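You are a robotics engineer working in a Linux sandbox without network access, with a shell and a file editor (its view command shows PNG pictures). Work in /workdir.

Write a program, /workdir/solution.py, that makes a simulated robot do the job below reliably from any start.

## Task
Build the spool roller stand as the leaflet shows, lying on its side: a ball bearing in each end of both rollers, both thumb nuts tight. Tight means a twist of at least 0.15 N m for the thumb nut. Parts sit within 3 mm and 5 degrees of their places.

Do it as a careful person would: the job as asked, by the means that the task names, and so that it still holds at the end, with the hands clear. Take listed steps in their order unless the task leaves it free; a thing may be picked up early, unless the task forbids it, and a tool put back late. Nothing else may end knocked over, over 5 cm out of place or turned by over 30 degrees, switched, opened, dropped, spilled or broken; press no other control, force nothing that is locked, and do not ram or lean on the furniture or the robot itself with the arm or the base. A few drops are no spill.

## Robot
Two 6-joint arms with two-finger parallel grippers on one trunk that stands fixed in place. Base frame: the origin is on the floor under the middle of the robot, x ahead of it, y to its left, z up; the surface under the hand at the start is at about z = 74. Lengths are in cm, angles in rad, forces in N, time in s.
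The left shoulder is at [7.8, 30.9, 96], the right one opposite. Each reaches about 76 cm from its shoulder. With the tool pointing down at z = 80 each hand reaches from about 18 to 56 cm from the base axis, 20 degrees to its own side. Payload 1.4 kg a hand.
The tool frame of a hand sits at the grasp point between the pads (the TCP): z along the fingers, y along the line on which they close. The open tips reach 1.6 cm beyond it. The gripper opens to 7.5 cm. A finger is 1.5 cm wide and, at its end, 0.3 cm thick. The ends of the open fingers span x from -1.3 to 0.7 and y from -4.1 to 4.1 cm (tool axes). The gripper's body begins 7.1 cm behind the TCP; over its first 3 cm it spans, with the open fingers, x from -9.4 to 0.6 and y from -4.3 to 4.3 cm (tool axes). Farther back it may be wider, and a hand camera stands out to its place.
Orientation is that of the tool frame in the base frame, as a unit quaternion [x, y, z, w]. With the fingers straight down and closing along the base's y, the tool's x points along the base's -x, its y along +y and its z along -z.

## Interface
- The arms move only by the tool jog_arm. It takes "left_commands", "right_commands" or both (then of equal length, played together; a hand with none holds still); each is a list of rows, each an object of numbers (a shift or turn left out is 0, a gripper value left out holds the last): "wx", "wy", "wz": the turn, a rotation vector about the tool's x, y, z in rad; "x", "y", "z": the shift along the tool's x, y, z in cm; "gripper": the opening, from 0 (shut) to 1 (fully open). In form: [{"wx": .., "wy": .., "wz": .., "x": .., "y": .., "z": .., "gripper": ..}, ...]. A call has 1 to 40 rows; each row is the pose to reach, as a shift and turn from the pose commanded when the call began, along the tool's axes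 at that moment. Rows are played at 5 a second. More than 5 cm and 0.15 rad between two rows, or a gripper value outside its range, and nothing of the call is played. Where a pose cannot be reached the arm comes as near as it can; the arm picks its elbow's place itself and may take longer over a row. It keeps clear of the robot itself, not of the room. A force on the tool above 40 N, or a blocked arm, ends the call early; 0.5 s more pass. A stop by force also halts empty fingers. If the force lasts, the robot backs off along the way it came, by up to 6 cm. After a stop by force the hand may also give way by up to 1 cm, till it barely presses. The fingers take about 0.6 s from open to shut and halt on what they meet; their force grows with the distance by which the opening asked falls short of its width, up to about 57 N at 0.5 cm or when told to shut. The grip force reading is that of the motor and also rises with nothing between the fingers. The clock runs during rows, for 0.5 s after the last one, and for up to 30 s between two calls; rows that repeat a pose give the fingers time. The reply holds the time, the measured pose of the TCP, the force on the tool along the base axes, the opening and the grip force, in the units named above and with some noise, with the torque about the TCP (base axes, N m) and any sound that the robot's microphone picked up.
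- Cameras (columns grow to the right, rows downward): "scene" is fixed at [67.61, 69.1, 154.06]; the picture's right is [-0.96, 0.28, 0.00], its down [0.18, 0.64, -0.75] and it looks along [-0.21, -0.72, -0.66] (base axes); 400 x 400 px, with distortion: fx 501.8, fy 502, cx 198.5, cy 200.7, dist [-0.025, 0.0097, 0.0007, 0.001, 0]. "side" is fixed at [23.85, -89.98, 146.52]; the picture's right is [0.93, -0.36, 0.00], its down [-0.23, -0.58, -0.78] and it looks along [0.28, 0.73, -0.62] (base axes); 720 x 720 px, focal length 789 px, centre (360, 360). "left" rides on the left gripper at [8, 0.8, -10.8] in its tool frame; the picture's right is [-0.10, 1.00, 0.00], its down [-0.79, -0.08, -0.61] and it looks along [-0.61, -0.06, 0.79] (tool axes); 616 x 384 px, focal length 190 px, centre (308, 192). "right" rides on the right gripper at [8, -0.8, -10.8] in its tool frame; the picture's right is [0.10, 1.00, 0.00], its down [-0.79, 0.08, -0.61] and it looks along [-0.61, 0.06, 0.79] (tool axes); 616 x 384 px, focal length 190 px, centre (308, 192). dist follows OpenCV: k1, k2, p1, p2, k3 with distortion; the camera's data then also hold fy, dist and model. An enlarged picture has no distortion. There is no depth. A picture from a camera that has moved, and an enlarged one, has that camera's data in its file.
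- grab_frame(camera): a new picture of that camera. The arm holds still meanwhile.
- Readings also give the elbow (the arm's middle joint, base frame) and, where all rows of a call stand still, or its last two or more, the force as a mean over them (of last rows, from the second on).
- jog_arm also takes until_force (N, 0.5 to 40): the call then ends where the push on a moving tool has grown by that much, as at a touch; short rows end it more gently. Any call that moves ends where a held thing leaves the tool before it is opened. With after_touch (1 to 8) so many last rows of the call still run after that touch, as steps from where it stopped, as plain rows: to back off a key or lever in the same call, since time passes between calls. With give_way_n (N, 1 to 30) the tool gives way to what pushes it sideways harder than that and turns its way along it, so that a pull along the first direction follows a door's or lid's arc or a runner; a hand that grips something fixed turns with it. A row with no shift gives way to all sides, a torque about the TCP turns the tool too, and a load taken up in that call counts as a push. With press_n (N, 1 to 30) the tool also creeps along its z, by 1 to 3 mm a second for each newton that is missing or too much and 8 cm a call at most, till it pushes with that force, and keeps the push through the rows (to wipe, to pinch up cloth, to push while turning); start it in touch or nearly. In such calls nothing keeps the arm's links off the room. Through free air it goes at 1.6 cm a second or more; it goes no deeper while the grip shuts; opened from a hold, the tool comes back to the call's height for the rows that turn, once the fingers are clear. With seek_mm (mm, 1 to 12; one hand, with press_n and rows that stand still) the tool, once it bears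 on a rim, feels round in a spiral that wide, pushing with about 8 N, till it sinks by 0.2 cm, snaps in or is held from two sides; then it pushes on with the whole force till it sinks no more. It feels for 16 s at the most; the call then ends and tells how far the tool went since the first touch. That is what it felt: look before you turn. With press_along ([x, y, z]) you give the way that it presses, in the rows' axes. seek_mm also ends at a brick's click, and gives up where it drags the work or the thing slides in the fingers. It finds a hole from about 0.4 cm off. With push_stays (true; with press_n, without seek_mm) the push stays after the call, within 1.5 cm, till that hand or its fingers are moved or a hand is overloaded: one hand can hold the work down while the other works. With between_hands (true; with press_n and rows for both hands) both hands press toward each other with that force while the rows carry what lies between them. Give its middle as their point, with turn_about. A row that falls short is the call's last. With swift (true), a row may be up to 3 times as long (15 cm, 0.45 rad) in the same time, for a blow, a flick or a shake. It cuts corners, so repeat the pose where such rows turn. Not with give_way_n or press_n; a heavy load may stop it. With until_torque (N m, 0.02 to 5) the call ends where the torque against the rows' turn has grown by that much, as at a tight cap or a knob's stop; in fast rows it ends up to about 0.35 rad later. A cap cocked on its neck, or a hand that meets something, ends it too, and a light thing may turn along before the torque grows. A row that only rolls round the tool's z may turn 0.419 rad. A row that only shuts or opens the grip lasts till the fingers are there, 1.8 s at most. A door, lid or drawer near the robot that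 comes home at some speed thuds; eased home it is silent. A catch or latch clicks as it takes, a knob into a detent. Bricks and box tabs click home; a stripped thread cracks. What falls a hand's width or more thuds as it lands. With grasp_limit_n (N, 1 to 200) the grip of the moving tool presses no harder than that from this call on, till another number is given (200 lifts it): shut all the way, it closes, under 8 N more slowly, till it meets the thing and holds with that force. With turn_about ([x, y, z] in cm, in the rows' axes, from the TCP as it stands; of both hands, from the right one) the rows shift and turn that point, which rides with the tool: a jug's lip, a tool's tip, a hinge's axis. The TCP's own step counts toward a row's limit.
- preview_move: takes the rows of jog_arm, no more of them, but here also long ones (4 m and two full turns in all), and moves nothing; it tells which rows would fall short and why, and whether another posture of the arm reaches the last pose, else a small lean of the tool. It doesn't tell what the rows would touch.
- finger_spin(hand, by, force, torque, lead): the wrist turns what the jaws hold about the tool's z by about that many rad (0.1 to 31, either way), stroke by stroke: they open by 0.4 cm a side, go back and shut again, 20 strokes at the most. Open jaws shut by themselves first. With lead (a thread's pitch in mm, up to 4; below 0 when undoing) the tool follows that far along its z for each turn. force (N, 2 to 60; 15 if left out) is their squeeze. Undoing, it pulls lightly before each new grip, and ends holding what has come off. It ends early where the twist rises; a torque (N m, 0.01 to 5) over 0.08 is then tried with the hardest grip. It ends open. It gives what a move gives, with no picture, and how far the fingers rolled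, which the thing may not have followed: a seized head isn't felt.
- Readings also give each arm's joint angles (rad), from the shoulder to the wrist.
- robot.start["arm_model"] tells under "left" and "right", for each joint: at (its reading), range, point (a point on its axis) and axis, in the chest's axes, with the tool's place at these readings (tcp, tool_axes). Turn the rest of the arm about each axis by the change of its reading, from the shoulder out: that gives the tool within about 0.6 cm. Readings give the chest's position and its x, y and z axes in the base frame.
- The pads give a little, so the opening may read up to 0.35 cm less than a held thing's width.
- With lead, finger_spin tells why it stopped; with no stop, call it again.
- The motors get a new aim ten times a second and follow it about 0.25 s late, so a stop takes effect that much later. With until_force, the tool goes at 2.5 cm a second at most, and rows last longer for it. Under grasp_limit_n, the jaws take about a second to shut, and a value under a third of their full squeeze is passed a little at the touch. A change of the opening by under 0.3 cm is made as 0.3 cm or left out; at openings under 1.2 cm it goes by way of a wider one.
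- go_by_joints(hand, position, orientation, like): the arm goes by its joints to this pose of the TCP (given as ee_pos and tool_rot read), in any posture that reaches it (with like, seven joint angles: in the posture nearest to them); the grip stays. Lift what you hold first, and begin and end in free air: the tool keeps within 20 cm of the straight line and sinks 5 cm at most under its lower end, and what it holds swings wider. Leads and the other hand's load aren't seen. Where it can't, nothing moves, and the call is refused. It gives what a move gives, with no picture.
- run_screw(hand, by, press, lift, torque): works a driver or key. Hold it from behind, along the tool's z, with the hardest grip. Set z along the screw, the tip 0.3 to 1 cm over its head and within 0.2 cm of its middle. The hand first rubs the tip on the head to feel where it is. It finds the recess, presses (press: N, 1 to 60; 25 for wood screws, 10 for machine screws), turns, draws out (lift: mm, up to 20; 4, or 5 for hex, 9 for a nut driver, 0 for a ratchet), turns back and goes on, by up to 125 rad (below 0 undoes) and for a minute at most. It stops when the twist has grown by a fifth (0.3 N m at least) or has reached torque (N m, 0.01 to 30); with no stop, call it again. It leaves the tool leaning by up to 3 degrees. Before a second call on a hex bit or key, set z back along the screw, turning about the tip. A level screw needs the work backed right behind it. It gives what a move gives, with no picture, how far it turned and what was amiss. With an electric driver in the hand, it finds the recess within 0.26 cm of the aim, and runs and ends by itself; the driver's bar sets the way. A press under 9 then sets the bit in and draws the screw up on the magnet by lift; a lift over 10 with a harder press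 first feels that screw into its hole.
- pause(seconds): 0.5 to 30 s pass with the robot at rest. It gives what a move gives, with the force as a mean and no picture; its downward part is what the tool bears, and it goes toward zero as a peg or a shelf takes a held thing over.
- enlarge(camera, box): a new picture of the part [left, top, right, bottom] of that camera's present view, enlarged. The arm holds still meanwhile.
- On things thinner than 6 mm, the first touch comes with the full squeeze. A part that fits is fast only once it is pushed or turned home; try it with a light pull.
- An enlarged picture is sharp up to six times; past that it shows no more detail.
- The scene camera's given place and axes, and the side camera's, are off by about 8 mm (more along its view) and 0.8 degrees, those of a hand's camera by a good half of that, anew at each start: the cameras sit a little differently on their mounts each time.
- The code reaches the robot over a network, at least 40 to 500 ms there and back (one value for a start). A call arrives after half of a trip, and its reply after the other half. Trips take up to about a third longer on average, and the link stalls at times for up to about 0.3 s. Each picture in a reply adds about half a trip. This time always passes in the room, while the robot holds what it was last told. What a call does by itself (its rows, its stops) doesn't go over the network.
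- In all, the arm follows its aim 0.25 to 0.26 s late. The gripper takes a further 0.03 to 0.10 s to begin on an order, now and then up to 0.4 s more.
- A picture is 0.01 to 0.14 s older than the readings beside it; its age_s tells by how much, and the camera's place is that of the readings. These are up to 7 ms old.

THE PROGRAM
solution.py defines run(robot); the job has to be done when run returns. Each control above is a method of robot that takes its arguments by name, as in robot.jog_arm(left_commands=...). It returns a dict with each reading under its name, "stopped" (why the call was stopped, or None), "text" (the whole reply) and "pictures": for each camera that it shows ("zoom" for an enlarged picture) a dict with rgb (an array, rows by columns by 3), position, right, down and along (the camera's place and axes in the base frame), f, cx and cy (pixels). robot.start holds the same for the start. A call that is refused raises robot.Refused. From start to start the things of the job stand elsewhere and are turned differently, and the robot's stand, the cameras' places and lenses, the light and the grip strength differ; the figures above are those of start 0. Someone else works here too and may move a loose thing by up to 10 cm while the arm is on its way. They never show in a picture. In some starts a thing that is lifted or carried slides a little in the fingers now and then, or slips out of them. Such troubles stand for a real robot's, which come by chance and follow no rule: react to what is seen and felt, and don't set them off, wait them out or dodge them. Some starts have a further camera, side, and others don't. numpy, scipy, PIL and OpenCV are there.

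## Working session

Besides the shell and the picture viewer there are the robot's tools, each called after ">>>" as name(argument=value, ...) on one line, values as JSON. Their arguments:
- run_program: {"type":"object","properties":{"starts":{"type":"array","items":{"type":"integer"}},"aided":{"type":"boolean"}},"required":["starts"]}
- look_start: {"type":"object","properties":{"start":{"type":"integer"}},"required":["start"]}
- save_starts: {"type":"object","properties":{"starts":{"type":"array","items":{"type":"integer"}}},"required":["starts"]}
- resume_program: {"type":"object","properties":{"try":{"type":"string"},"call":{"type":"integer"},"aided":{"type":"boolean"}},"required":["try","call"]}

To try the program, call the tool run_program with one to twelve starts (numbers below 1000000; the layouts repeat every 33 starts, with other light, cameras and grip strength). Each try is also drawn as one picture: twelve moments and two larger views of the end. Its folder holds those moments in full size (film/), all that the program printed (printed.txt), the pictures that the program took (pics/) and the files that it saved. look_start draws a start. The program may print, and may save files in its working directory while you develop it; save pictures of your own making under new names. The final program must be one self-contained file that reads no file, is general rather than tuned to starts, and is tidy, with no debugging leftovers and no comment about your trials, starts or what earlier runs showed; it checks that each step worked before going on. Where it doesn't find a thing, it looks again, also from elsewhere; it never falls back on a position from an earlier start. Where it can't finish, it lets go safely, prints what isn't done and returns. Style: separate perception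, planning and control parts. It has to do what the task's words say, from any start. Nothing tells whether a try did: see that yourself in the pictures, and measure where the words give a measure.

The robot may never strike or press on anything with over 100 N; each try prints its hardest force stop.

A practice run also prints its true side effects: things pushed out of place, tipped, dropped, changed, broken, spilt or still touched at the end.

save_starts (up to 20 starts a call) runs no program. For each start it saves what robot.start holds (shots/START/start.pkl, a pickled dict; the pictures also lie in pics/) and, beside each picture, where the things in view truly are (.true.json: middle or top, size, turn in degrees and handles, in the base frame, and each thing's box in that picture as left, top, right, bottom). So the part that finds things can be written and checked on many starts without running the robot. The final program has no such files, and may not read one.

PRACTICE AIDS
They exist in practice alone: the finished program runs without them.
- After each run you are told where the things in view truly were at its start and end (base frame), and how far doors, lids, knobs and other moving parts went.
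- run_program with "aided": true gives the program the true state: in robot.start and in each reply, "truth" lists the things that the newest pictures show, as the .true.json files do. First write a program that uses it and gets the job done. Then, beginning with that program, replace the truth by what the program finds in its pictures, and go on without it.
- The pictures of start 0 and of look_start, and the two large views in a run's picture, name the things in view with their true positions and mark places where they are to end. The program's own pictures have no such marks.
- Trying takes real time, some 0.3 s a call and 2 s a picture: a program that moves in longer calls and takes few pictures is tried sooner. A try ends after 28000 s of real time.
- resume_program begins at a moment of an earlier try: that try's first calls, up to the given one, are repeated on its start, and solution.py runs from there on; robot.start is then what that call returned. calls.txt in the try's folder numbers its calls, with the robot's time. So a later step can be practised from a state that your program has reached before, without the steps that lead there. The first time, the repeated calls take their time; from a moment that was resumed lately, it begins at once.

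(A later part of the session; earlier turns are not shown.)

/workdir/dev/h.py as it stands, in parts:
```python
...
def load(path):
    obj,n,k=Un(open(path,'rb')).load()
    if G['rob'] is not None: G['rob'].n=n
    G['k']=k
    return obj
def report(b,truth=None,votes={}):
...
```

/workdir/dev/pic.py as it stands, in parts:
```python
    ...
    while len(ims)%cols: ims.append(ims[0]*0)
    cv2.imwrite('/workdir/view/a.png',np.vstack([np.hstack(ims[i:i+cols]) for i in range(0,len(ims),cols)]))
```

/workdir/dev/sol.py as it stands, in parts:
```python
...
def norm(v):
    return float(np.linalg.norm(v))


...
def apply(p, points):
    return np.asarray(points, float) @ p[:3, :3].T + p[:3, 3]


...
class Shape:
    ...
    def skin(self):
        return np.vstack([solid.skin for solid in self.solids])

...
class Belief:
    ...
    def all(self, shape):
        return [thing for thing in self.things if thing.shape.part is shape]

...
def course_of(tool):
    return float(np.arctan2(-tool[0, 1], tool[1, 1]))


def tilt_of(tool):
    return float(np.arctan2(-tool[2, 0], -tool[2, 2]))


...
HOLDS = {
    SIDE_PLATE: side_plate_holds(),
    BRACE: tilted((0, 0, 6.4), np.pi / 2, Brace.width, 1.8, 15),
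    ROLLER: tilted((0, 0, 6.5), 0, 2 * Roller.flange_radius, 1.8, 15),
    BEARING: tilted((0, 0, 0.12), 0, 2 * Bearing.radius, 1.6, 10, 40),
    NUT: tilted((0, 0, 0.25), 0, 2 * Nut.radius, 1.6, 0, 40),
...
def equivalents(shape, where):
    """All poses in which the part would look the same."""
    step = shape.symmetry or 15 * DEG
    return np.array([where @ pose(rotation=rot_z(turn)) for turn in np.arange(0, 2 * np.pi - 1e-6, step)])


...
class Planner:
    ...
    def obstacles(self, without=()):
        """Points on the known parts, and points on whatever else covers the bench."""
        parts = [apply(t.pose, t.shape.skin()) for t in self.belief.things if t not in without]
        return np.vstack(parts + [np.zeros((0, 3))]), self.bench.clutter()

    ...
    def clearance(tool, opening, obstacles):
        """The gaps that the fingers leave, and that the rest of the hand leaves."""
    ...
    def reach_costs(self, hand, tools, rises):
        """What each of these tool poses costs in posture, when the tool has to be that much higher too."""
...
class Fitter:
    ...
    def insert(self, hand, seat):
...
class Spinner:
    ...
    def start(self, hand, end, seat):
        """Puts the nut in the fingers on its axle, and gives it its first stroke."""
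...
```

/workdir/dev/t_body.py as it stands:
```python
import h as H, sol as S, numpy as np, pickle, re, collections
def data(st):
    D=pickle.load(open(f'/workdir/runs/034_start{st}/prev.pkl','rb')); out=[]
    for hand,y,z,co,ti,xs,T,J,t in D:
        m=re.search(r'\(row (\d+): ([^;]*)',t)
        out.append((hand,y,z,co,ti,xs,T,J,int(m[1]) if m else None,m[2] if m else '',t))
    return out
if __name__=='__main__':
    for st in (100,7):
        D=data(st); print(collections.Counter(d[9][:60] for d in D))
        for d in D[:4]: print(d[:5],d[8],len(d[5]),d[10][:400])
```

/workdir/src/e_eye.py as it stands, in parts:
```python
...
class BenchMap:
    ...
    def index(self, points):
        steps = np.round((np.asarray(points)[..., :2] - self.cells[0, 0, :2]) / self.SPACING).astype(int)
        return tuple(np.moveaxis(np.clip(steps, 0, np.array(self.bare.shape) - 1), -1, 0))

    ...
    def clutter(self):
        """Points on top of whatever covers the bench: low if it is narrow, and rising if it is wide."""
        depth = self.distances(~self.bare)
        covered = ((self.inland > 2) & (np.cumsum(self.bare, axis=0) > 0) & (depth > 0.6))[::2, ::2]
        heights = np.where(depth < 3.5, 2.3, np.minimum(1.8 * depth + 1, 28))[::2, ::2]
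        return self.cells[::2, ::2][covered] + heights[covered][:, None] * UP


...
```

```bash
cd /workdir && W=200 dev/lg 35 159 10 10 f | head -90; ls runs/035_start159/f | head -40
```

```text
STEP 10 fastening a thumb nut
  pick [289] thumb nut right at [58.53 -4. 74.] tilt 30 course -1 cost 0.4
   LAG [290] right True {'aloft': np.True_} [1. 3. -42. 24. 20. 17.] [1. 3. -17. 2. 12. 11.]
   fit 204 [291] thumb nut 86/ 86 at [58.64 -4.16 73.64] d [-0.18 0.08 -0.36] [0.53 -0.55 -0.08] sd [0.3 0.28 0.33]
   fit 205 [293] thumb nut 83/ 86 at [58.3 -4.09 73.94] d [0.15 0.2 -0.06] [0.03 -0.24 -0.01] sd [0.31 0.28 0.24]
   fit 206 [296] thumb nut 82/ 86 at [58.37 -4.09 74.] d [0.04 0.06 0.] [-0.15 0.01 -0.02] sd [0.23 0.17 0.18]
   pick miss [-1.19 1.12 -1.05 0.16 -0.25 0.44] F[-2.8, -1.0, 1.5] w4.39
   fit 207 [299] thumb nut 61/ 61 at [58.7 -3.9 76.45] d [0.06 0.02 0.08] [-0.68 -0.49 -0.] sd [0.28 0.16 0.3]
   in hand [1.07 0.49 -0.68 -0.55 -0.71 0.45] F[0.2, -0.2, -1.4] w2.67
   fit 208 [304] axle plate 316/343 at [34.16 10.87 74.17] d [0.08 0.08 0.16] [-0.01 0.49 0.11] sd [0.35 0.4 0.2]
   fit 209 [307] axle plate 283/357 at [34.02 10.96 74.07] d [-0.02 0.1 0.07] [0.11 0.11 -0.04] sd [0.16 0.19 0.11]
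   pick miss [-1.65 2.07 0.61 0.35 0.58 -0.36] F[-0.6, 0.1, 2.7] w6.84
   fit 210 [313] thumb nut 61/ 61 at [34.73 6.04 85.77] d [-0.02 -0.02 -0.02] [0.06 0.02 0.] sd [0.27 0.16 0.3]
   fit 211 [313] axle plate 452/523 at [34.13 11.01 73.98] d [-0. -0.03 -0.02] [-0.05 -0.19 -0.12] sd [0.42 0.43 0.21]
   offset [313] [-1.82 0.95 24.86 0.55 0.01 0.23]
   fit 212 [316] thumb nut 60/ 60 at [34.76 5.68 84.8] d [0.01 0.01 0.01] [0.02 0.03 -0.] sd [0.27 0.16 0.3]
   fit 213 [316] axle plate 412/471 at [34.08 10.94 73.98] d [-0.01 0.02 -0.02] [0.07 -0.11 -0.05] sd [0.11 0.12 0.1]
   offset [316] [1.31 0.49 15.04 0.28 -0.17 -0.16]
   fit 214 [319] thumb nut 62/ 62 at [34.76 5.67 84.41] d [0.01 0.01 0.] [0.04 -0.04 -0.] sd [0.27 0.16 0.3]
   fit 215 [319] axle plate 399/460 at [34.02 10.93 73.92] d [0.01 0.07 -0.08] [0.07 0.09 0.07] sd [0.1 0.1 0.09]
   offset [319] [1.58 0.85 11.62 -0.14 -0.42 -0.05]
   fit 216 [322] thumb nut 62/ 62 at [34.75 5.66 84.28] d [-0.01 -0. -0.] [-0.16 0.38 -0.] sd [0.27 0.16 0.3]
   fit 217 [322] axle plate 368/457 at [34.11 10.89 74.04] d [-0.05 -0.01 0.04] [0.11 0.22 -0.45] sd [0.09 0.1 0.08]
   offset [322] [1.18 0.41 9.27 -0.06 -0.04 0.36]
   fit 218 [325] thumb nut 60/ 62 at [34.48 5.91 84.43] d [0. 0. 0.] [0.08 -0.06 0.] sd [0.27 0.16 0.3]
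   fit 219 [325] axle plate 362/471 at [34.27 10.89 74.07] d [-0.09 -0.17 0.07] [-0.2 -0.18 -0.37] sd [0.09 0.1 0.08]
   offset [325] [-2.84 -2.3 10.78 -0.34 -0.04 0.4]
   fit 220 [328] thumb nut 61/ 62 at [34.5 5.79 84.35] d [0. 0. -0.] [0.05 0.03 -0.] sd [0.27 0.16 0.3]
   fit 221 [328] axle plate 290/466 at [34.1 10.9 73.93] d [-0.03 -0. -0.07] [-0. -0.1 -0.12] sd [0.09 0.1 0.08]
   offset [328] [-1.13 -1.47 10.93 -0.07 -0.12 0.18]
   stroke [330] right 160 tilt 30 twist 0.07 (0.04) w2.67 counted 9.99 ([83.7, 85.2], -108.0) [34.09 10.92] 96
   fit 222 [332] axle plate 291/512 at [34.2 10.77 73.9] d [-0.16 -0.09 -0.1] [0.09 0.22 -0.52] sd [0.27 0.29 0.2]
   on stand thumb nut None
  TROUBLE [332] Missing the thumb nut does not show on its axle < look wind_back run_home fasten attempt drive run
  RECOVER [332] False
   fit 223 [343] axle plate 223/407 at [34.46 10.74 74.12] d [-0.19 -0.29 0.12] [0.11 0.27 -0.18] sd [0.32 0.32 0.14]
   on stand thumb nut None
   fit 224 [346] axle plate 224/403 at [34.43 10.84 74.03] d [-0.01 0. 0.03] [0.11 0.11 0.03] sd [0.16 0.15 0.08]
   on stand thumb nut None
   fit 225 [350] axle plate 157/314 at [34.43 10.95 74.] d [0.07 0.01 -0.01] [0.02 -0.07 0.34] sd [0.3 0.27 0.14]
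   on stand thumb nut None
   fit 226 [353] axle plate 202/278 at [34.35 10.89 73.99] d [-0. 0.1 -0.02] [-0.08 -0.05 -0.42] sd [0.38 0.39 0.14]
  stand at [353] [34.33 10.87 74.] 96
  search [353] thumb nut [34.68 5.75 84.]
   truth: [([35.5, 6.8, 84.1], 16), ([38.3, -1.5, 74.7], 0)]
   fit 227 [357] thumb nut 84/ 86 at [38.91 -1.64 73.63] d [-0.08 -0.17 -0.35] [0.18 -0.13 0.01] sd [0.25 0.31 0.34]
   fit 228 [365] thumb nut 86/ 86 at [38.72 -1.96 73.59] d [-0.4 0.02 -0.39] [-0.06 -0.66 -0.03] sd [0.36 0.3 0.34]
   fit 229 [367] thumb nut 72/ 78 at [38.67 -1.67 73.6] d [-0.1 0.07 -0.38] [0.13 -0.22 -0.01] sd [0.3 0.25 0.35]
   fit 230 [372] thumb nut 81/ 86 at [38.65 -1.59 73.91] d [-0.02 0.08 -0.07] [0.09 -0.05 0.03] sd [0.24 0.31 0.35]
   fit 231 [376] thumb nut 86/ 86 at [38.75 -1.23 73.61] d [0.34 -0.01 -0.37] [0.08 0.65 0.02] sd [0.33 0.3 0.34]
   fit 232 [378] thumb nut 86/ 86 at [38.74 -1.44 73.69] d [0.12 0. -0.29] [0.02 0.16 0.02] sd [0.27 0.24 0.34]
   fit 233 [380] thumb nut 86/ 86 at [39.04 -1.29 73.54] d [0.28 -0.31 -0.44] [0.44 0.36 0.03] sd [0.27 0.33 0.36]
  TROUBLE [380] Trouble a thumb nut is nowhere to be seen < search restock set_out recover attempt
  RECOVER [380] False
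   fit 234 [388] axle plate 213/391 at [34.43 10.86 74.] d [-0.03 -0.1 -0.] [0.19 0.14 0.14] sd [0.3 0.29 0.14]
   on stand thumb nut None
   fit 235 [392] axle plate 293/489 at [34.36 10.83 74.09] d [-0.07 0.1 0.09] [0.05 -0.06 -0.12] sd [0.28 0.28 0.14]
   on stand thumb nut None
   fit 236 [396] axle plate 155/314 at [34.39 10.99 74.12] d [0.17 0.03 0.11] [-0.02 -0.07 0.42] sd [0.31 0.29 0.14]
   on stand thumb nut None
   fit 237 [399] axle plate 200/272 at [34.42 10.91 73.97] d [0.02 -0.02 -0.04] [-0.09 0. -0.35] sd [0.38 0.38 0.14]
  stand at [399] [34.36 10.92 74.01] 96
  search [399] thumb nut [34.68 5.75 84.]
   truth: [([35.5, 6.8, 84.1], 16), ([38.3, -1.5, 74.7], 0)]
   fit 238 [401] thumb nut 28/ 86 at [21.77 6.71 74.3] d [-1.05 -2.59 0.3] [-0.39 -0.16 0.1] sd [1.03 1.04 0.67]
   fit 239 [403] thumb nut 84/ 86 at [38.82 -1.61 73.57] d [-0.05 -0.08 -0.41] [0.27 -0.2 -0.02] sd [0.25 0.3 0.34]
   fit 240 [411] thumb nut 86/ 86 at [38.65 -1.95 73.55] d [-0.39 0.08 -0.42] [0.06 -0.69 -0.06] sd [0.36 0.3 0.34]
   fit 241 [413] thumb nut 76/ 80 at [38.76 -1.73 73.66] d [-0.17 -0.03 -0.31] [-0.01 -0.21 0.] sd [0.29 0.25 0.34]
   fit 242 [418] thumb nut 81/ 86 at [38.64 -1.62 73.88] d [-0.05 0.09 -0.1] [0.15 -0.12 0.02] sd [0.23 0.3 0.35]
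   fit 243 [420] thumb nut 16/ 86 at [45.49 -65.54 74.] d [0.13 -0.51 0.] [-0.04 -0.04 0.09] sd [1.1 1.17 0.73]
   fit 244 [422] thumb nut 86/ 86 at [38.8 -1.19 73.62] d [0.37 -0.07 -0.35] [0.09 0.62 -0.01] sd [0.32 0.29 0.33]
   fit 245 [424] thumb nut 86/ 86 at [38.8 -1.49 73.69] d [0.07 -0.07 -0.28] [-0. 0.18 -0.03] sd [0.27 0.24 0.34]
   fit 246 [426] thumb nut 86/ 86 at [39.12 -1.3 73.56] d [0.27 -0.39 -0.42] [0.38 0.38 -0.01] sd [0.27 0.33 0.36]
  TROUBLE [426] Trouble a thumb nut is nowhere to be seen < search restock set_out recover attempt
  RECOVER [426] True
   fit 247 [434] axle plate 168/391 at [34.38 10.9 74.1] d [-0.03 -0.02 0.09] [-0.12 0.19 0.22] sd [0.3 0.29 0.14]
   on stand thumb nut None
   fit 248 [438] axle plate 290/485 at [34.38 10.82 74.02] d [-0.16 -0.05 0.01] [-0.02 0.06 -0.22] sd [0.28 0.28 0.13]
   on stand thumb nut None
   fit 249 [442] axle plate 154/310 at [34.47 10.88 74.09] d [-0.01 -0.11 0.08] [-0.11 0.04 0.37] sd [0.31 0.29 0.14]
   on stand thumb nut None
   fit 250 [445] axle plate 196/276 at [34.36 10.92 73.99] d [0.04 0.04 -0.02] [-0.02 -0.02 -0.27] sd [0.38 0.38 0.14]
  stand at [445] [34.35 10.92 74.01] 96
  search [445] thumb nut [34.68 5.75 84.]
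   truth: [([35.5, 6.8, 84.1], 16), ([38.3, -1.5, 74.7], 0)]
   fit 251 [447] thumb nut 10/ 26 at [21.58 12.35 74.02] d [0.31 1.87 0.02] [0.05 0.01 -0.06] sd [1.03 1.03 0.67]
   fit 252 [449] thumb nut 82/ 86 at [38.82 -1.58 73.53] d [-0.02 -0.09 -0.45] [0.22 -0.15 -0.01] sd [0.25 0.3 0.34]
   fit 253 [457] thumb nut 86/ 86 at [38.68 -1.96 73.61] d [-0.4 0.05 -0.36] [0.01 -0.64 -0.05] sd [0.36 0.3 0.34]
   fit 254 [459] thumb nut 74/ 80 at [38.68 -1.68 73.66] d [-0.12 0.04 -0.31] [0.11 -0.19 -0.01] sd [0.29 0.25 0.35]
   fit 255 [464] thumb nut 86/ 86 at [38.67 -1.59 73.93] d [-0.02 0.06 -0.04] [0.09 0.12 0.02] sd [0.23 0.29 0.35]
007.pkl
020.pkl
031.pkl
032.pkl
042.pkl
043.pkl
044.pkl
045.pkl
046.pkl
051.pkl
052.pkl
053.pkl
054.pkl
055.pkl
056.pkl
058.pkl
058_roller.jpg
059.pkl
060.pkl
068.pkl
069.pkl
075.pkl
144_roller.jpg
146_roller.jpg
148_roller.jpg
150_roller.jpg
152_roller.jpg
154_roller.jpg
222_trouble.jpg
233_trouble.jpg
238.pkl
243.pkl
246_trouble.jpg
251.pkl
259.pkl
259_trouble.jpg
268.pkl
270.pkl
271.pkl
271_thumb.jpg
```

```bash
cd /workdir && sed -n '/^class BenchMap/,/^class [A-Z]/p' src/e_eye.py src/c_vision.py | head -90; cat > dev/t_b.py <<'E'
import h as H, sol as S, numpy as np, cv2
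job,k=H.load('/workdir/runs/035_start143/ck_11.pkl'); b=job.belief; P=job.cell.planner; M=job.cell.bench
H.report(b)
t=b.all(S.NUT)[0]; obs=P.obstacles([t])
for hand in ('right',):
  for hold in S.HOLDS[S.NUT][::2]:
    T=S.equivalents(S.NUT,t.pose)@hold.tool; c=P.reach_costs(hand,T,(0,3.5))
    print(round(S.tilt_of(hold.tool)/S.DEG),[(round(S.course_of(T[i])/S.DEG),round(c[i],1),tuple(np.round(P.clearance(T[i],hold.opening,obs),1).tolist())) for i in np.flatnonzero(np.isfinite(c))])
im=np.zeros(M.bare.shape+(3,),np.uint8); im[M.bare]=(0,160,0); im[M.inland<=0]=(90,0,0)
cl=M.clutter(); print(cl.shape,cl[:,2].min(),cl[:,2].max()); im[M.index(cl)]=(0,0,255)
for u in b.things: im[M.index(S.apply(u.pose,u.shape.skin()))]=255
cv2.imwrite('/workdir/view/a.png',cv2.resize(im[::-1,::-1],None,fx=3,fy=3,interpolation=cv2.INTER_NEAREST))
E
cd dev && python3 t_b.py
```

```text
class BenchMap:
    """Where the bench has been seen bare, on a grid of half centimetres."""
    SPACING = 0.5

    def __init__(self):
        self.cells = bench_grid(2)
        self.bare = np.zeros(self.cells.shape[:2], bool)
        self.inland = np.zeros(self.cells.shape[:2])          # how far each cell lies behind the near edge

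    def draw(self, pictures):
        cells = self.cells.reshape(-1, 3)
        for picture in pictures:
            steep = unit(picture.pose[:3, 3] - cells)[:, 2] > 0.4
            wood = cv2.erode(colour_masks(picture)["wood"].astype(np.uint8), np.ones((2, 2), np.uint8)) > 0
            self.bare |= (steep & mask_at(picture, wood, cells) & picture.sees(cells)).reshape(self.bare.shape)
        x, y = self.cells[..., 0], self.cells[..., 1]
        stretches = self.distances(self.bare) > 1.2
        columns = stretches.any(0) & (np.abs(y[0]) < 50)
        slope, offset = siegelslopes(x[stretches.argmax(0), 0][columns] - 1.2, y[0, columns])
        self.inland = x - offset - slope * y
        self.bare &= self.inland > 0

    def index(self, points):
        steps = np.round((np.asarray(points)[..., :2] - self.cells[0, 0, :2]) / self.SPACING).astype(int)
        return tuple(np.moveaxis(np.clip(steps, 0, np.array(self.bare.shape) - 1), -1, 0))

    def distances(self, mask):
        """For each cell, how far it is to the nearest one outside the mask."""
        return cv2.distanceTransform(mask.astype(np.uint8), cv2.DIST_L2, 5) * self.SPACING

    def beneath(self, shape, where, margin):
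        """The cells that a part covers."""
        local = apply(inv(where), self.cells)[..., :2]
        return np.all(np.abs(local) < np.abs(shape.skin()).max(0)[:2] + margin, axis=-1)

    def clutter(self):
        """Points on top of whatever covers the bench: low if it is narrow, and rising if it is wide."""
        depth = self.distances(~self.bare)
        covered = ((self.inland > 2) & (np.cumsum(self.bare, axis=0) > 0) & (depth > 0.6))[::2, ::2]
        heights = np.where(depth < 3.5, 2.3, np.minimum(1.8 * depth + 1, 28))[::2, ::2]
        return self.cells[::2, ::2][covered] + heights[covered][:, None] * UP


def tool_reading(reply, hand):
    return pose(reply[hand + "_ee_pos"], Rotation.from_quat(reply[hand + "_tool_rot"]).as_matrix())


class Eye:
thumb nut    [ 21.95 -32.34  74.  ] 60 None 
axle plate   [ 33.51 -10.11  74.01] -76 None 
left [[24.0, 12.0, -5.0, 36.0, 34.0, 48.0], [0.0, 4.0, 6.0, -5.0, 11.0, 0.0], [0.0, -0.0, -0.0, 0.0, -0.0, 0.0]] [[0.25, 0.06, -0.03], [0.08, -0.04, -0.05]] [[-7.0, -9.0, -0.0], [6.0, 3.0, -1.0]]
right [[-33.0, 3.0, -1.0, 51.0, -44.0, -26.0], [0.0, 6.0, 1.0, 6.0, 5.0, 0.0], [0.0, -0.0, -1.0, -2.0, 2.0, -1.0]] [[-0.42, -0.42, -0.09], [0.13, -0.03, 0.01]] [[-2.0, -7.0, -0.0], [-1.0, 6.0, -0.0]]
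0 []
10 []
20 []
30 []
40 []
(1796, 3) 76.29999995231628 93.16325569152832
```

View /workdir/view/a.png

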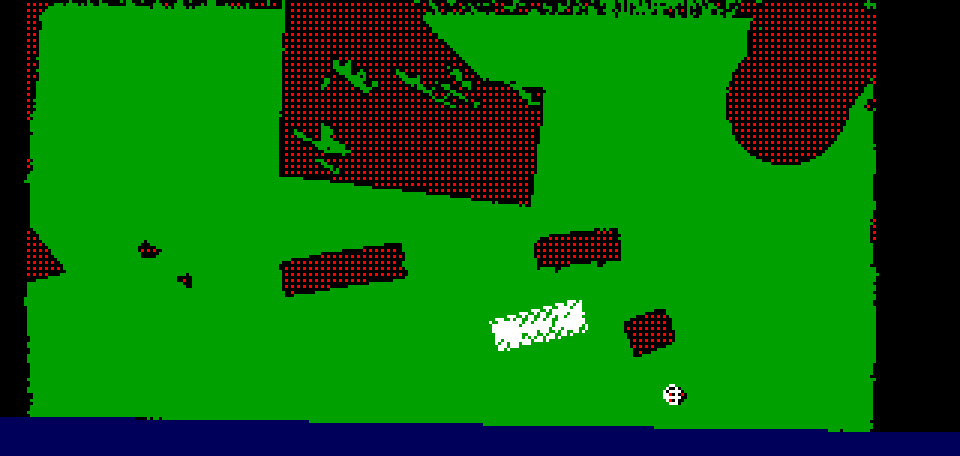

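```bash
cd /workdir && cat > dev/t_body6.py <<'E'
from t_body import *
from scipy.optimize import least_squares
rng=np.random.default_rng(0)
ok,bad,info=[],[],[]
for st in (100,7):
    for hand,y,z,co,ti,xs,T,J,k,why,t in data(st):
        if 'other arm' in why or z>82 or abs(y)>40: continue
        if k is None: ok+= [T[-1]]
        else:
            if z>79 and J[k-1][2]>2.45: continue
            bad.append(T[k-1]); info.append((st,hand,round(y),z,round(co),ti,round(xs[k-1],1),k))
            if k>1: ok.append(T[k-2])
ok,bad=np.array(ok),np.array(bad); print(len(ok),len(bad))
def dist(p,T):
    xf,zt=p[:2]; sp=np.insert(p[2:].reshape(-1,3),1,0,axis=1)
    c=np.einsum('nij,kj->nki',T[:,:3,:3],sp[:,:3])+T[:,None,:3,3]
    q=np.stack([c[...,0]-xf,c[...,2]-zt],-1)
    d=np.linalg.norm(np.clip(q,0,None),axis=-1)+np.minimum(q.max(-1),0)-sp[:,3]
    return d
def res(p): return np.r_[np.minimum(dist(p,ok).min(1),0),2*np.maximum(dist(p,bad).min(1),0),1e-2*(p[0]-15)]
for K in (3,4,5):
    best=None
    for tr in range(30):
        p=np.r_[14,82,np.array([-4.5,-8,7,8,-12,3,0,0,2,-3,-4,4,-5,-14,6])[:3*K]]+rng.normal(size=2+3*K)*1.5
        r=least_squares(res,p,loss='soft_l1',f_scale=.5,max_nfev=100)
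        if best is None or r.cost<best.cost: best=r
    p=best.x; print(round(best.cost,2),p.round(1).tolist(),'\n ok',np.sort(dist(p,ok).min(1))[:12],'\n bad',np.sort(dist(p,bad).min(1))[::-1][:12])
for i in sorted([i for i in info if i[5]<=0 and abs(i[4])<70 and i[3]<77 and i[7]>1],key=lambda i:(i[5],abs(i[4]))): print(*i[:7])
E
cd dev && python3 t_body6.py
```

```text
377 359
36.88 [19.7, 86.8, -6.2, -6.9, 3.0, 7.9, -10.1, -0.6, -2.9, -5.3, 3.0] 
 ok [-2.83 -2.83 -2.38 -2.25 -2.24 -2.18 -1.97 -1.95 -1.83 -1.82 -1.82 -1.77] 
 bad [1.25 1.01 0.9  0.86 0.7  0.68 0.65 0.52 0.46 0.46 0.45 0.45]
36.34 [19.7, 86.6, -6.2, -6.8, 3.0, 7.9, -10.0, -0.6, -2.7, -5.0, 2.9, -3.2, -6.7, 3.1] 
 ok [-2.84 -2.83 -2.34 -2.25 -2.25 -2.18 -1.93 -1.92 -1.92 -1.91 -1.82 -1.75] 
 bad [1.25 0.93 0.85 0.77 0.64 0.62 0.6  0.56 0.5  0.47 0.45 0.44]
36.75 [19.6, 86.6, -6.2, -6.8, 3.1, 7.8, -10.1, -0.5, -2.9, -5.2, 3.1, -5.4, -5.2, 1.6, -4.1, -13.9, 1.7] 
 ok [-2.83 -2.83 -2.38 -2.25 -2.24 -2.18 -1.97 -1.95 -1.84 -1.84 -1.81 -1.77] 
 bad [1.25 0.99 0.88 0.84 0.68 0.66 0.65 0.5  0.47 0.46 0.45 0.44]
7 left 24 76.0 -1 -30 15.2
7 left 37 74.5 4 -30 14.6
7 left 28 74.5 4 -30 14.6
7 right -33 76.0 -11 -30 15.8
100 left 37 74.5 14 -30 15.2
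7 left 13 76.0 -18 -30 16.4
100 right -4 74.5 19 -30 15.8
7 left 38 74.5 -21 -30 15.8
7 left 20 74.5 23 -30 16.4
7 right -26 74.5 36 -30 17.6
100 right -18 74.5 39 -30 17.6
100 right 16 74.5 -41 -30 18.2
100 left 14 74.5 48 -30 18.8
7 right 9 74.5 -48 -30 18.8
100 left -3 76.0 55 -30 19.4
7 left 11 74.5 57 -30 19.4
7 left 32 74.5 -60 -30 20.0
100 left 9 74.5 69 -30 20.6
100 right -15 76.0 -1 0 16.4
7 right 3 74.5 6 0 17.0
7 left 9 76.0 11 0 17.6
100 right 7 74.5 -12 0 17.6
7 right -29 74.5 -17 0 19.4
7 right 2 74.5 20 0 18.8
100 left -10 76.0 23 0 18.8
7 right -6 74.5 23 0 18.8
7 right -14 74.5 -27 0 19.4
7 right 3 76.0 -27 0 18.8
100 left -19 74.5 29 0 19.4
7 left 8 74.5 29 0 19.4
7 right -34 74.5 -30 0 19.4
100 right 19 74.5 -33 0 19.4
100 left -3 74.5 42 0 20.6
7 left 22 76.0 -43 0 20.6
100 right 15 74.5 44 0 20.6
7 right 18 74.5 -44 0 20.6
7 left 6 76.0 -48 0 20.6
7 left -4 74.5 49 0 20.6
7 left 4 74.5 -50 0 21.2
100 right -6 74.5 -54 0 21.2
7 right -10 74.5 -55 0 21.2
7 right -31 74.5 -55 0 21.2
7 left 4 74.5 -57 0 21.2
100 right -30 76.0 -58 0 21.2
7 right -20 74.5 -58 0 21.2
100 right -7 74.5 -59 0 21.2
7 right -7 74.5 -60 0 21.2
7 right -23 76.0 -62 0 21.2
```

```bash
cd /workdir && cat > dev/t_body7.py <<'E'
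from t_body import *
from scipy.optimize import least_squares
rng=np.random.default_rng(0)
ok,bad,info=[],[],[]
for st in (100,7):
    for hand,y,z,co,ti,xs,T,J,k,why,t in data(st):
        if 'other arm' in why or z>82 or abs(y)>40: continue
        if k is None: ok+= [T[-1]]
        else:
            if z>79 and J[k-1][2]>2.45: continue
            bad.append(T[k-1]); info.append((st,hand,round(y),z,round(co),ti,round(xs[k-1],1),k))
            if k>1: ok.append(T[k-2])
ok,bad=np.array(ok),np.array(bad); print(len(ok),len(bad))
def dist(p,T):
    xf,zt=p[:2]; sp=p[2:].reshape(-1,4); sp=np.vstack([sp,sp*[1,-1,1,1]])
    c=np.einsum('nij,kj->nki',T[:,:3,:3],sp[:,:3])+T[:,None,:3,3]
    q=np.stack([c[...,0]-xf,c[...,2]-zt],-1)
    return q.max(-1)-sp[:,3]
def res(p): return np.r_[np.minimum(dist(p,ok).min(1),0),2*np.maximum(dist(p,bad).min(1),0),1e-1*(p[0]-15)]
for K in (3,4):
    best=None
    for tr in range(40):
        p=np.r_[15,83,np.array([-8,3,-8,2, 8,1,-11,2, 0,4,0,1, -4,4,-5,2])[:4*K]]+rng.normal(size=2+4*K)*1.2
        r=least_squares(res,p,loss='soft_l1',f_scale=.5,max_nfev=100)
        if best is None or r.cost<best.cost: best=r
    p=best.x; print(round(best.cost,2),p.round(1).tolist(),'\n ok',np.sort(dist(p,ok).min(1))[:12],'\n bad',np.sort(dist(p,bad).min(1))[::-1][:12])
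for i in sorted([i for i in info if i[5] in(10,20) and abs(i[4])<50 and i[7]>1],key=lambda i:(i[5],i[3],abs(i[4]))): print(*i[:7])
E
cd dev && python3 t_body7.py
```

```text
377 359
21.84 [15.0, 83.5, -7.8, 3.4, -5.7, 4.1, 10.4, 1.5, -10.7, 1.5, -1.0, 3.9, -3.7, 3.9] 
 ok [-2.13 -2.02 -1.71 -1.59 -1.52 -1.5  -1.12 -1.11 -1.   -1.   -0.91 -0.86] 
 bad [2.08 1.48 1.05 0.76 0.73 0.69 0.65 0.53 0.53 0.46 0.46 0.45]
19.19 [15.0, 83.2, -8.0, 4.3, -5.6, 3.3, 10.6, 1.3, -10.6, 1.5, -0.8, 4.1, -3.1, 3.5, -3.4, 1.3, -8.4, 6.5] 
 ok [-2.06 -1.96 -1.63 -1.49 -1.46 -1.43 -1.04 -1.04 -1.02 -0.97 -0.96 -0.89] 
 bad [2.26 1.66 0.94 0.61 0.61 0.57 0.55 0.54 0.53 0.49 0.45 0.38]
100 left 5 74.5 -3 10 27.2
100 left -11 74.5 -6 10 27.2
100 right -32 74.5 -17 10 27.2
100 right 0 74.5 -21 10 26.6
100 left 17 74.5 27 10 26.6
100 left 33 74.5 37 10 26.0
100 right 9 74.5 39 10 24.8
100 left 27 74.5 46 10 24.8
7 right -39 74.5 -49 10 24.8
7 right -38 76.0 16 10 19.4
7 right -13 76.0 -22 10 20.0
100 right -7 76.0 -25 10 20.0
7 right -10 76.0 -25 10 20.0
100 left -6 76.0 -32 10 20.6
7 left 36 79.0 7 10 20.0
100 left -8 79.0 -16 10 19.4
100 right -25 79.0 27 10 20.6
7 left 1 79.0 32 10 20.6
7 right 3 82.0 42 10 20.0
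7 right -38 74.5 -3 20 30.2
7 left 24 74.5 6 20 30.2
100 left 38 74.5 15 20 29.6
7 right 12 74.5 19 20 29.0
7 right -32 74.5 -22 20 29.6
7 right -11 74.5 25 20 28.4
100 left 36 74.5 32 20 28.4
100 right -24 74.5 -36 20 28.4
100 left 32 74.5 -37 20 27.2
100 right -29 74.5 41 20 26.6
7 right 11 74.5 -41 20 27.8
7 right -39 74.5 -43 20 27.2
7 right -8 74.5 -49 20 26.6
100 left -15 76.0 -42 20 26.0
100 left 28 79.0 46 20 22.4
7 right -3 82.0 -42 20 20.6
```

```bash
cd /workdir && grep -n "joint angles" runs/035_start140/printed.txt src/*.py | head -3; python3 - <<'E'
import pickle
s=pickle.load(open('/workdir/shots/0/start.pkl','rb')); print([k for k in s]); print(s['left_joint angles'], s['arm_model']['left']['at'], s['arm_model']['left']['range'])
E
sed -n '/^class Eye/,$p' src/e_eye.py
```

```text
src/g_arm.py:11:    """Plays paths of joint angles, leading each joint by what its friction held it back at the last arrival."""
src/g_arm.py:86:        """Plays joint angles; the fingers take the openings row by row, and keep the last one."""
['stopped', 'text', 't', 'left_ee_pos', 'left_tool_rot', 'left_force', 'left_moment', 'left_width', 'left_gripper_force', 'left_joint angles', 'left_elbow', 'right_ee_pos', 'right_tool_rot', 'right_force', 'right_moment', 'right_width', 'right_gripper_force', 'right_joint angles', 'right_elbow', 'chest position', 'chest axes', 'pictures', 'arm_model']
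[-0.459, 0.087, 0.0, 1.686, 1.375, 1.578, -0.452] [-0.4592, 0.08727, 0.0, 1.68669, 1.37584, 1.57795, -0.45134] [[-2.58309, 3.01942], [-1.53589, 2.05949], [0.0, 0.0], [0.03491, 3.05433], [-1.53589, 1.53589], [0.03491, 3.10669], [-2.05949, 2.05949]]
class Eye:
    """The camera of one hand; what it sees goes into the belief."""

    def __init__(self, robot, hand, belief):
        self.robot, self.hand, self.belief = robot, hand, belief
        first = robot.start["pictures"][hand]
        self.gains = colour_gains(first["rgb"])
        self.frame = Picture(first, self.gains)
        self.mount = inv(tool_reading(robot.start, hand)) @ self.frame.pose

    def aim(self, picture, tool=None):
        """Gives a picture the camera's pose and the gripper that hides a part of it."""
        tool = self.belief.tool(self.hand) if tool is None else tool
        picture.pose = tool @ self.mount
        picture.blockers = [s.grown(0.2).moved(tool) for s in gripper_solids(self.belief.openings[self.hand])]
        return picture

    def snap(self, points=None, margin=1.0):
        """A new picture, enlarged as far as it still holds these points with a margin."""
        if points is None:
            return self.aim(Picture(self.robot.grab_frame(camera=self.hand)["pictures"][self.hand], self.gains))
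        frame = self.aim(self.frame)
        pixels = np.clip(frame.project(points), 0, frame.size)
        border = margin * frame.f / norm(points.mean(0) - frame.pose[:3, 3])
        low, high = pixels.min(0) - border, pixels.max(0) + border
        half = frame.size / 2 * np.clip(((high - low) / frame.size).max(), 1 / 6, 0.98)
        middle = np.clip((low + high) / 2, half, frame.size - half)
        box = [float(edge) for edge in np.r_[middle - half, middle + half]]
        return self.aim(Picture(self.robot.enlarge(camera=self.hand, box=box)["pictures"]["zoom"], self.gains))

    def calibrate(self):
        """Finds how the camera truly sits on the hand; the bench has to be behind the fingers."""
        opening = self.belief.openings[self.hand]
        tips = np.array([(0, side * (opening / 2 + 1), z) for side in (-1, 1) for z in (1.6, -3.5)])
        mount = locate_camera(self.snap(apply(self.belief.tool(self.hand), tips), 1.5), self.mount, opening)
        if mount is not None:
            self.mount = mount
        return mount is not None

    def blockers(self, without=None, with_load=True, tool=None):
        """The solids that may hide a thing: the other things, the other hand, and what the hands hold."""
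        other = OTHER[self.hand]
        tools = {self.hand: self.belief.tool(self.hand) if tool is None else tool, other: self.belief.tool(other)}
        solids = [s for t in self.belief.things if t is not without for s in t.shape.solids_at(t.pose, 0.15)]
        solids += [s.grown(0.4).moved(tools[other]) for s in gripper_solids(self.belief.openings[other])]
        for hand, load in self.belief.loads.items():
            if load and (with_load or hand == other):
                solids += load.shape.solids_at(tools[hand] @ load.pose, 0.25)
        return solids

    def share_in_view(self, thing, tool=None):
        """How much of the thing's outline neither the picture's border nor anything else cuts off."""
        frame = self.aim(self.frame, tool)
        edges = thing.shape.edges(apply(inv(thing.pose), frame.pose[:3, 3]))
        seen = frame.sees(apply(thing.pose, edges.points), self.blockers(thing, tool=tool))
        return float(seen @ edges.weights / max(edges.weights.sum(), 1e-9))

    def close_up(self, thing):
        _, doubt = self.belief.expectation(self.hand, thing)
        return self.snap(apply(thing.pose, thing.shape.skin()), 0.6 + min(2.5 * np.sqrt(np.diag(doubt)[:3].max()), 4))

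    def examine(self, thing, pictures):
        """Fits the thing in these pictures, leaving the belief as it is."""
        pictures = [self.aim(picture) for picture in pictures]
        _, doubt = self.belief.expectation(self.hand, thing)
        return find_shape(thing.shape, pictures, thing.pose, doubt, self.blockers(thing))

    def locate(self, thing, pictures=None):
        """Looks at the thing and corrects the belief; tells whether it was there."""
        fit = self.examine(thing, pictures or [self.close_up(thing)])
        return fit.good(thing.shape.evidence) and self.belief.correct(self.hand, thing, fit)

    def part_on_stand(self, shape, seat, picture):
        """Where a part truly is on the stand, as a step from its seat; None if it is not about there."""
        stand = self.belief.stand
        blockers = self.blockers(stand) + stand.shape.without(shape, seat).solids_at(stand.pose, -0.05)
        doubt = doubt_of(shape.play, shape.play, 0.15, 0.02, 0.02, 0.02 if shape.symmetry else 1e-4)
        fit = fit_shape(shape, [self.aim(picture)], stand.pose @ seat, doubt, 0.4, blockers)
        return difference(stand.pose @ seat, fit.pose) if fit.good(shape.evidence - 0.05, 15) else None

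    def locate_load(self, doubt, picture=None):
        """Measures how the part sits in the fingers; doubt is given in the tool's axes."""
        load, tool = self.belief.loads[self.hand], self.belief.tool(self.hand)
        picture = self.aim(picture or self.snap(apply(tool @ load.pose, load.shape.skin()), 1.2))
        to_part = carried(load.pose[:3, 3] - FINGERTIPS, load.pose[:3, :3])
        doubt = to_part @ doubt @ to_part.T
        if not load.shape.symmetry:
            doubt[5], doubt[:, 5], doubt[5, 5] = 0, 0, 1e-8
        fit = find_shape(load.shape, [picture], tool @ load.pose, doubt, self.blockers(with_load=False))
        if not fit.good(load.shape.evidence):
            return False
        load.pose = inv(tool) @ fit.pose
        return True
```

```bash
cd /workdir && cat > dev/t_starts.py <<'E'
import glob,re
for f in sorted(glob.glob('/workdir/runs/03[0-9]_start*/log.txt')):
    L=open(f).read().split('\n'); offs=[]; step=0
    for i,l in enumerate(L):
        if l.startswith('STEP'): step=int(l.split()[1]); offs=[]
        if l.startswith('   offset'): offs.append([float(v) for v in re.findall(r'-?\d+\.\d*',l.split('] [',1)[1])])
        if l.startswith('   stroke') and offs:
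            nxt=next((m for m in L[i+1:i+8] if 'on stand' in m),'')
            print(f.split('/')[-2],step,len(offs),offs[-1][:3],re.findall(r'\(\[.*?\]',l),nxt[21:50]); offs=[]
E
python3 dev/t_starts.py
```

```text
030_start0 10 3 [0.07, -0.9, 15.6] ['([84.0, 85.4]']  [-0.45 -0.46  1.01  0.24 -0.
030_start11 10 2 [-0.07, 0.38, 12.69] ['([84.0, 85.4]']  [-0.18  0.23 -0.04 -0.37  0.
030_start20 10 3 [-0.36, 0.03, 12.83] ['([84.0, 85.4]']  [-0.53 -0.3   0.96  0.41 -0.
030_start22 10 3 [-0.11, 0.48, 9.01] ['([84.0, 85.4]']  [-0.26 -0.13  1.18  0.05  0.
030_start22 11 2 [-0.12, 0.04, 13.37] ['([84.0, 85.5]']  [ 0.49 -0.72 -0.49  1.    0.
030_start24 10 2 [0.43, 0.01, 11.97] ['([84.0, 85.4]']  [-0.58 -0.28  1.12  0.1  -0.
030_start31 10 2 [-0.05, 0.14, 12.94] ['([84.0, 85.4]']  [-0.48  0.93 -0.57 -1.   -0.
030_start6 10 2 [-0.36, -0.18, 13.12] ['([84.0, 85.4]']  [-0.31 -0.06  0.52 -0.12 -0.
031_start14 10 3 [0.22, 0.42, 8.92] ['([84.0, 85.4]']  [ 0.28 -0.06 -0.41  0.05  0.
031_start14 11 5 [0.22, 0.71, 12.3] ['([84.0, 85.4]']  [ 0.11 -0.23 -0.19  0.2  -0.
031_start23 10 2 [0.38, -0.57, 11.14] ['([84.0, 85.4]']  [ 0.3   0.81 -0.73  0.12  0.
031_start23 11 2 [0.22, -0.04, 13.16] ['([84.0, 85.4]']  [ 0.28 -0.46 -0.55  0.81  0.
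031_start24 10 2 [-0.23, 0.09, 11.59] ['([84.0, 85.4]']  [-0.69 -0.34  1.42  0.09 -0.
031_start24 11 2 [0.49, -0.23, 11.28] ['([84.0, 85.4]']  [ 0.14 -0.1  -0.08  0.29  0.
031_start31 10 3 [-0.67, 0.18, 11.71] ['([84.0, 85.4]']  [-0.24  1.13 -0.63 -1.17 -0.
031_start31 11 2 [0.18, -0.24, 13.3] ['([84.0, 85.4]']  [-0.29 -0.46  0.17  0.29 -0.
035_start132 10 2 [-0.19, 0.12, 11.86] ['([84.0, 85.4]']  [-0.02  0.23  0.04 -0.22  0.
035_start132 11 2 [-0.15, 0.35, 13.72] ['([84.0, 85.4]']  [ 0.39 -0.82 -0.3   0.79  0.
035_start133 10 2 [0.81, 0.25, 13.12] ['([84.0, 85.4]']  [-0.19  0.11  0.25  0.14  0.
035_start133 11 4 [-0.13, 0.56, 12.29] ['([84.0, 85.4]']  [ 0.01  0.27  0.03  0.02 -0.
035_start136 10 2 [-0.42, 0.44, 12.33] ['([84.0, 85.4]']  [-0.23  0.07  0.36  0.03  0.
035_start136 11 2 [0.08, 0.21, 13.04] ['([84.0, 85.4]']  [-0.1  -0.32 -0.21 -0.18 -0.
035_start137 10 3 [0.02, 0.16, 10.01] ['([84.0, 85.4]']  [ 0.17  0.15 -0.12 -0.01  0.
035_start137 11 2 [-0.7, -0.3, 12.62] ['([84.0, 85.4]']  [ 0.05 -0.19 -0.21  0.42  0.
035_start139 10 2 [-0.15, -0.16, 13.1] ['([84.0, 85.4]']  [-0.33  0.15  0.66 -0.27 -0.
035_start139 11 2 [-0.31, 0.75, 13.44] ['([84.0, 85.4]']  [ 0.04 -0.14 -0.1   0.4   0.
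035_start140 10 2 [-0.24, -0.09, 13.96] ['([84.0, 85.4]']  [ 0.15  0.13 -0.1  -0.1   0.
035_start141 10 5 [0.25, -0.73, 13.11] ['([84.0, 85.4]']  [ 0.09 -0.08  0.23  0.03  0.
035_start141 11 3 [-0.16, 0.09, 13.29] ['([84.0, 85.4]']  [ 0.02 -0.45 -0.13  0.44  0.
035_start143 10 4 [-0.45, 0.13, 12.32] ['([84.0, 85.4]']  [ 0.06  0.86 -0.38 -1.04  0.
035_start150 10 2 [0.17, 0.21, 13.04] ['([84.0, 85.4]']  [-0.33 -0.51  0.38  0.3  -0.
035_start150 11 3 [0.74, -0.13, 12.53] ['([84.0, 85.4]']  [ 0.04 -0.17 -0.1   0.19 -0.
035_start152 10 2 [0.04, 0.05, 11.55] ['([84.0, 85.4]']  [-0.29 -0.11  0.22 -0.01 -0.
035_start152 11 5 [-0.54, -0.16, 12.01] ['([84.0, 85.4]']  [-0.13 -0.44 -0.02  0.38 -0.
035_start153 10 2 [0.17, 0.79, 13.6] ['([84.0, 85.4]']  [ 0.42  0.19 -0.11 -0.21  0.
035_start153 11 5 [-0.69, 0.0, 13.51] ['([84.0, 85.4]']  [ 0.38 -0.41 -0.7   0.59  0.
035_start159 10 6 [-1.13, -1.47, 10.93] ['([83.7, 85.2]']  None
```

```bash
cd /workdir && cat > dev/t_line.py <<'E'
import glob,re,collections,sys,numpy as np
cnt=collections.defaultdict(list)
for f in sorted(glob.glob(f'/workdir/runs/{sys.argv[1]}_start*/log.txt')):
    L=open(f).read().split('\n'); offs=[]; step=0
    for i,l in enumerate(L):
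        if l.startswith('STEP'): step=int(l.split()[1]); offs=[]
        if l.startswith('   offset'): offs.append([float(v) for v in re.findall(r'-?\d+\.\d*',l.split('] [',1)[1])])
        if l.startswith(('   lowered','   stroke')):
            if len(offs)>=2:
                n=len(offs)-1-(step==9); cnt[step].append(n); o=offs[-1]; span={4:1.,9:5.2}.get(step,0)
                if n>=5: print(f.split('/')[-2],step,n,[(round(np.hypot(o[0],abs(o[1])+abs(o[5])/5.73*span),1),round(o[2]-offs[-1][2],1)) for o in offs[-5:]].__repr__().replace('np.float64',''))
            offs=[]
for k in sorted(cnt): print(k,np.bincount(cnt[k]))
E
python3 dev/t_line.py '03[015]'
```

```text
030_start0 9 5 [((1.7), -1.4), ((1.0), -0.3), ((0.8), 0.2), ((1.5), -2.6), ((1.0), 0.0)]
030_start14 4 5 [((1.1), 3.5), ((1.0), 3.1), ((1.5), 4.0), ((1.6), -1.5), ((0.7), 0.0)]
030_start14 9 5 [((1.3), 1.3), ((0.7), -1.1), ((0.9), 0.8), ((1.3), -0.5), ((0.8), 0.0)]
030_start20 4 5 [((1.2), -0.1), ((1.5), 1.2), ((1.7), -0.5), ((0.7), 1.4), ((1.2), 0.0)]
030_start21 4 5 [((1.4), -3.0), ((1.2), -3.0), ((0.8), -0.5), ((0.7), -3.1), ((0.6), 0.0)]
030_start23 4 5 [((1.2), -0.5), ((1.6), -0.3), ((0.8), 0.4), ((0.9), -1.1), ((1.1), 0.0)]
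030_start23 8 5 [((1.1), 11.1), ((1.5), -3.5), ((1.1), -0.8), ((1.8), 0.5), ((0.8), 0.0)]
031_start21 4 5 [((2.6), -4.1), ((1.3), 3.0), ((3.4), 2.9), ((1.7), 1.3), ((1.2), 0.0)]
031_start21 8 5 [((1.6), -0.7), ((1.5), -2.7), ((1.4), -2.4), ((1.0), 0.8), ((0.7), 0.0)]
031_start24 3 5 [((1.4), -2.0), ((0.9), -0.7), ((1.0), -0.6), ((1.9), 0.5), ((1.2), 0.0)]
035_start133 5 5 [((1.3), 0.4), ((2.6), -5.6), ((0.9), -3.7), ((0.9), 2.6), ((1.0), 0.0)]
035_start137 4 5 [((2.2), 1.6), ((1.4), -1.0), ((0.8), -0.5), ((0.8), -1.9), ((1.7), 0.0)]
035_start141 9 5 [((1.1), -1.8), ((0.9), -0.8), ((1.3), -1.5), ((1.0), 0.1), ((0.8), 0.0)]
035_start143 6 5 [((0.9), 4.7), ((1.2), 5.1), ((1.5), 1.1), ((1.1), -0.4), ((0.6), 0.0)]
035_start150 8 5 [((1.3), -0.3), ((1.2), -1.6), ((2.1), -3.0), ((1.6), -1.9), ((0.9), 0.0)]
035_start153 4 5 [((1.2), -2.8), ((1.3), 1.3), ((0.7), 1.3), ((1.0), 2.6), ((1.2), 0.0)]
035_start159 6 5 [((1.3), -1.2), ((1.4), -0.4), ((1.1), -1.2), ((1.3), -1.3), ((1.1), 0.0)]
035_start159 8 5 [((1.4), 2.4), ((1.4), 0.2), ((1.0), 0.1), ((2.4), 0.6), ((0.9), 0.0)]
035_start159 10 5 [((1.4), 4.1), ((1.8), 0.7), ((1.2), -1.7), ((3.7), -0.2), ((1.9), 0.0)]
2 [ 0 18  8  5  1]
3 [ 0 16  9  4  1  1]
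4 [0 8 9 4 4 7]
5 [ 0 27  7  7  1  1]
6 [ 0 14  4  9  1  2]
7 [ 0 24  2  6]
8 [ 0 17  7  3  1  4]
9 [1 8 7 5 2 3]
10 [ 0 14  6  1  1  1]
11 [0 8 2 1 3]
```

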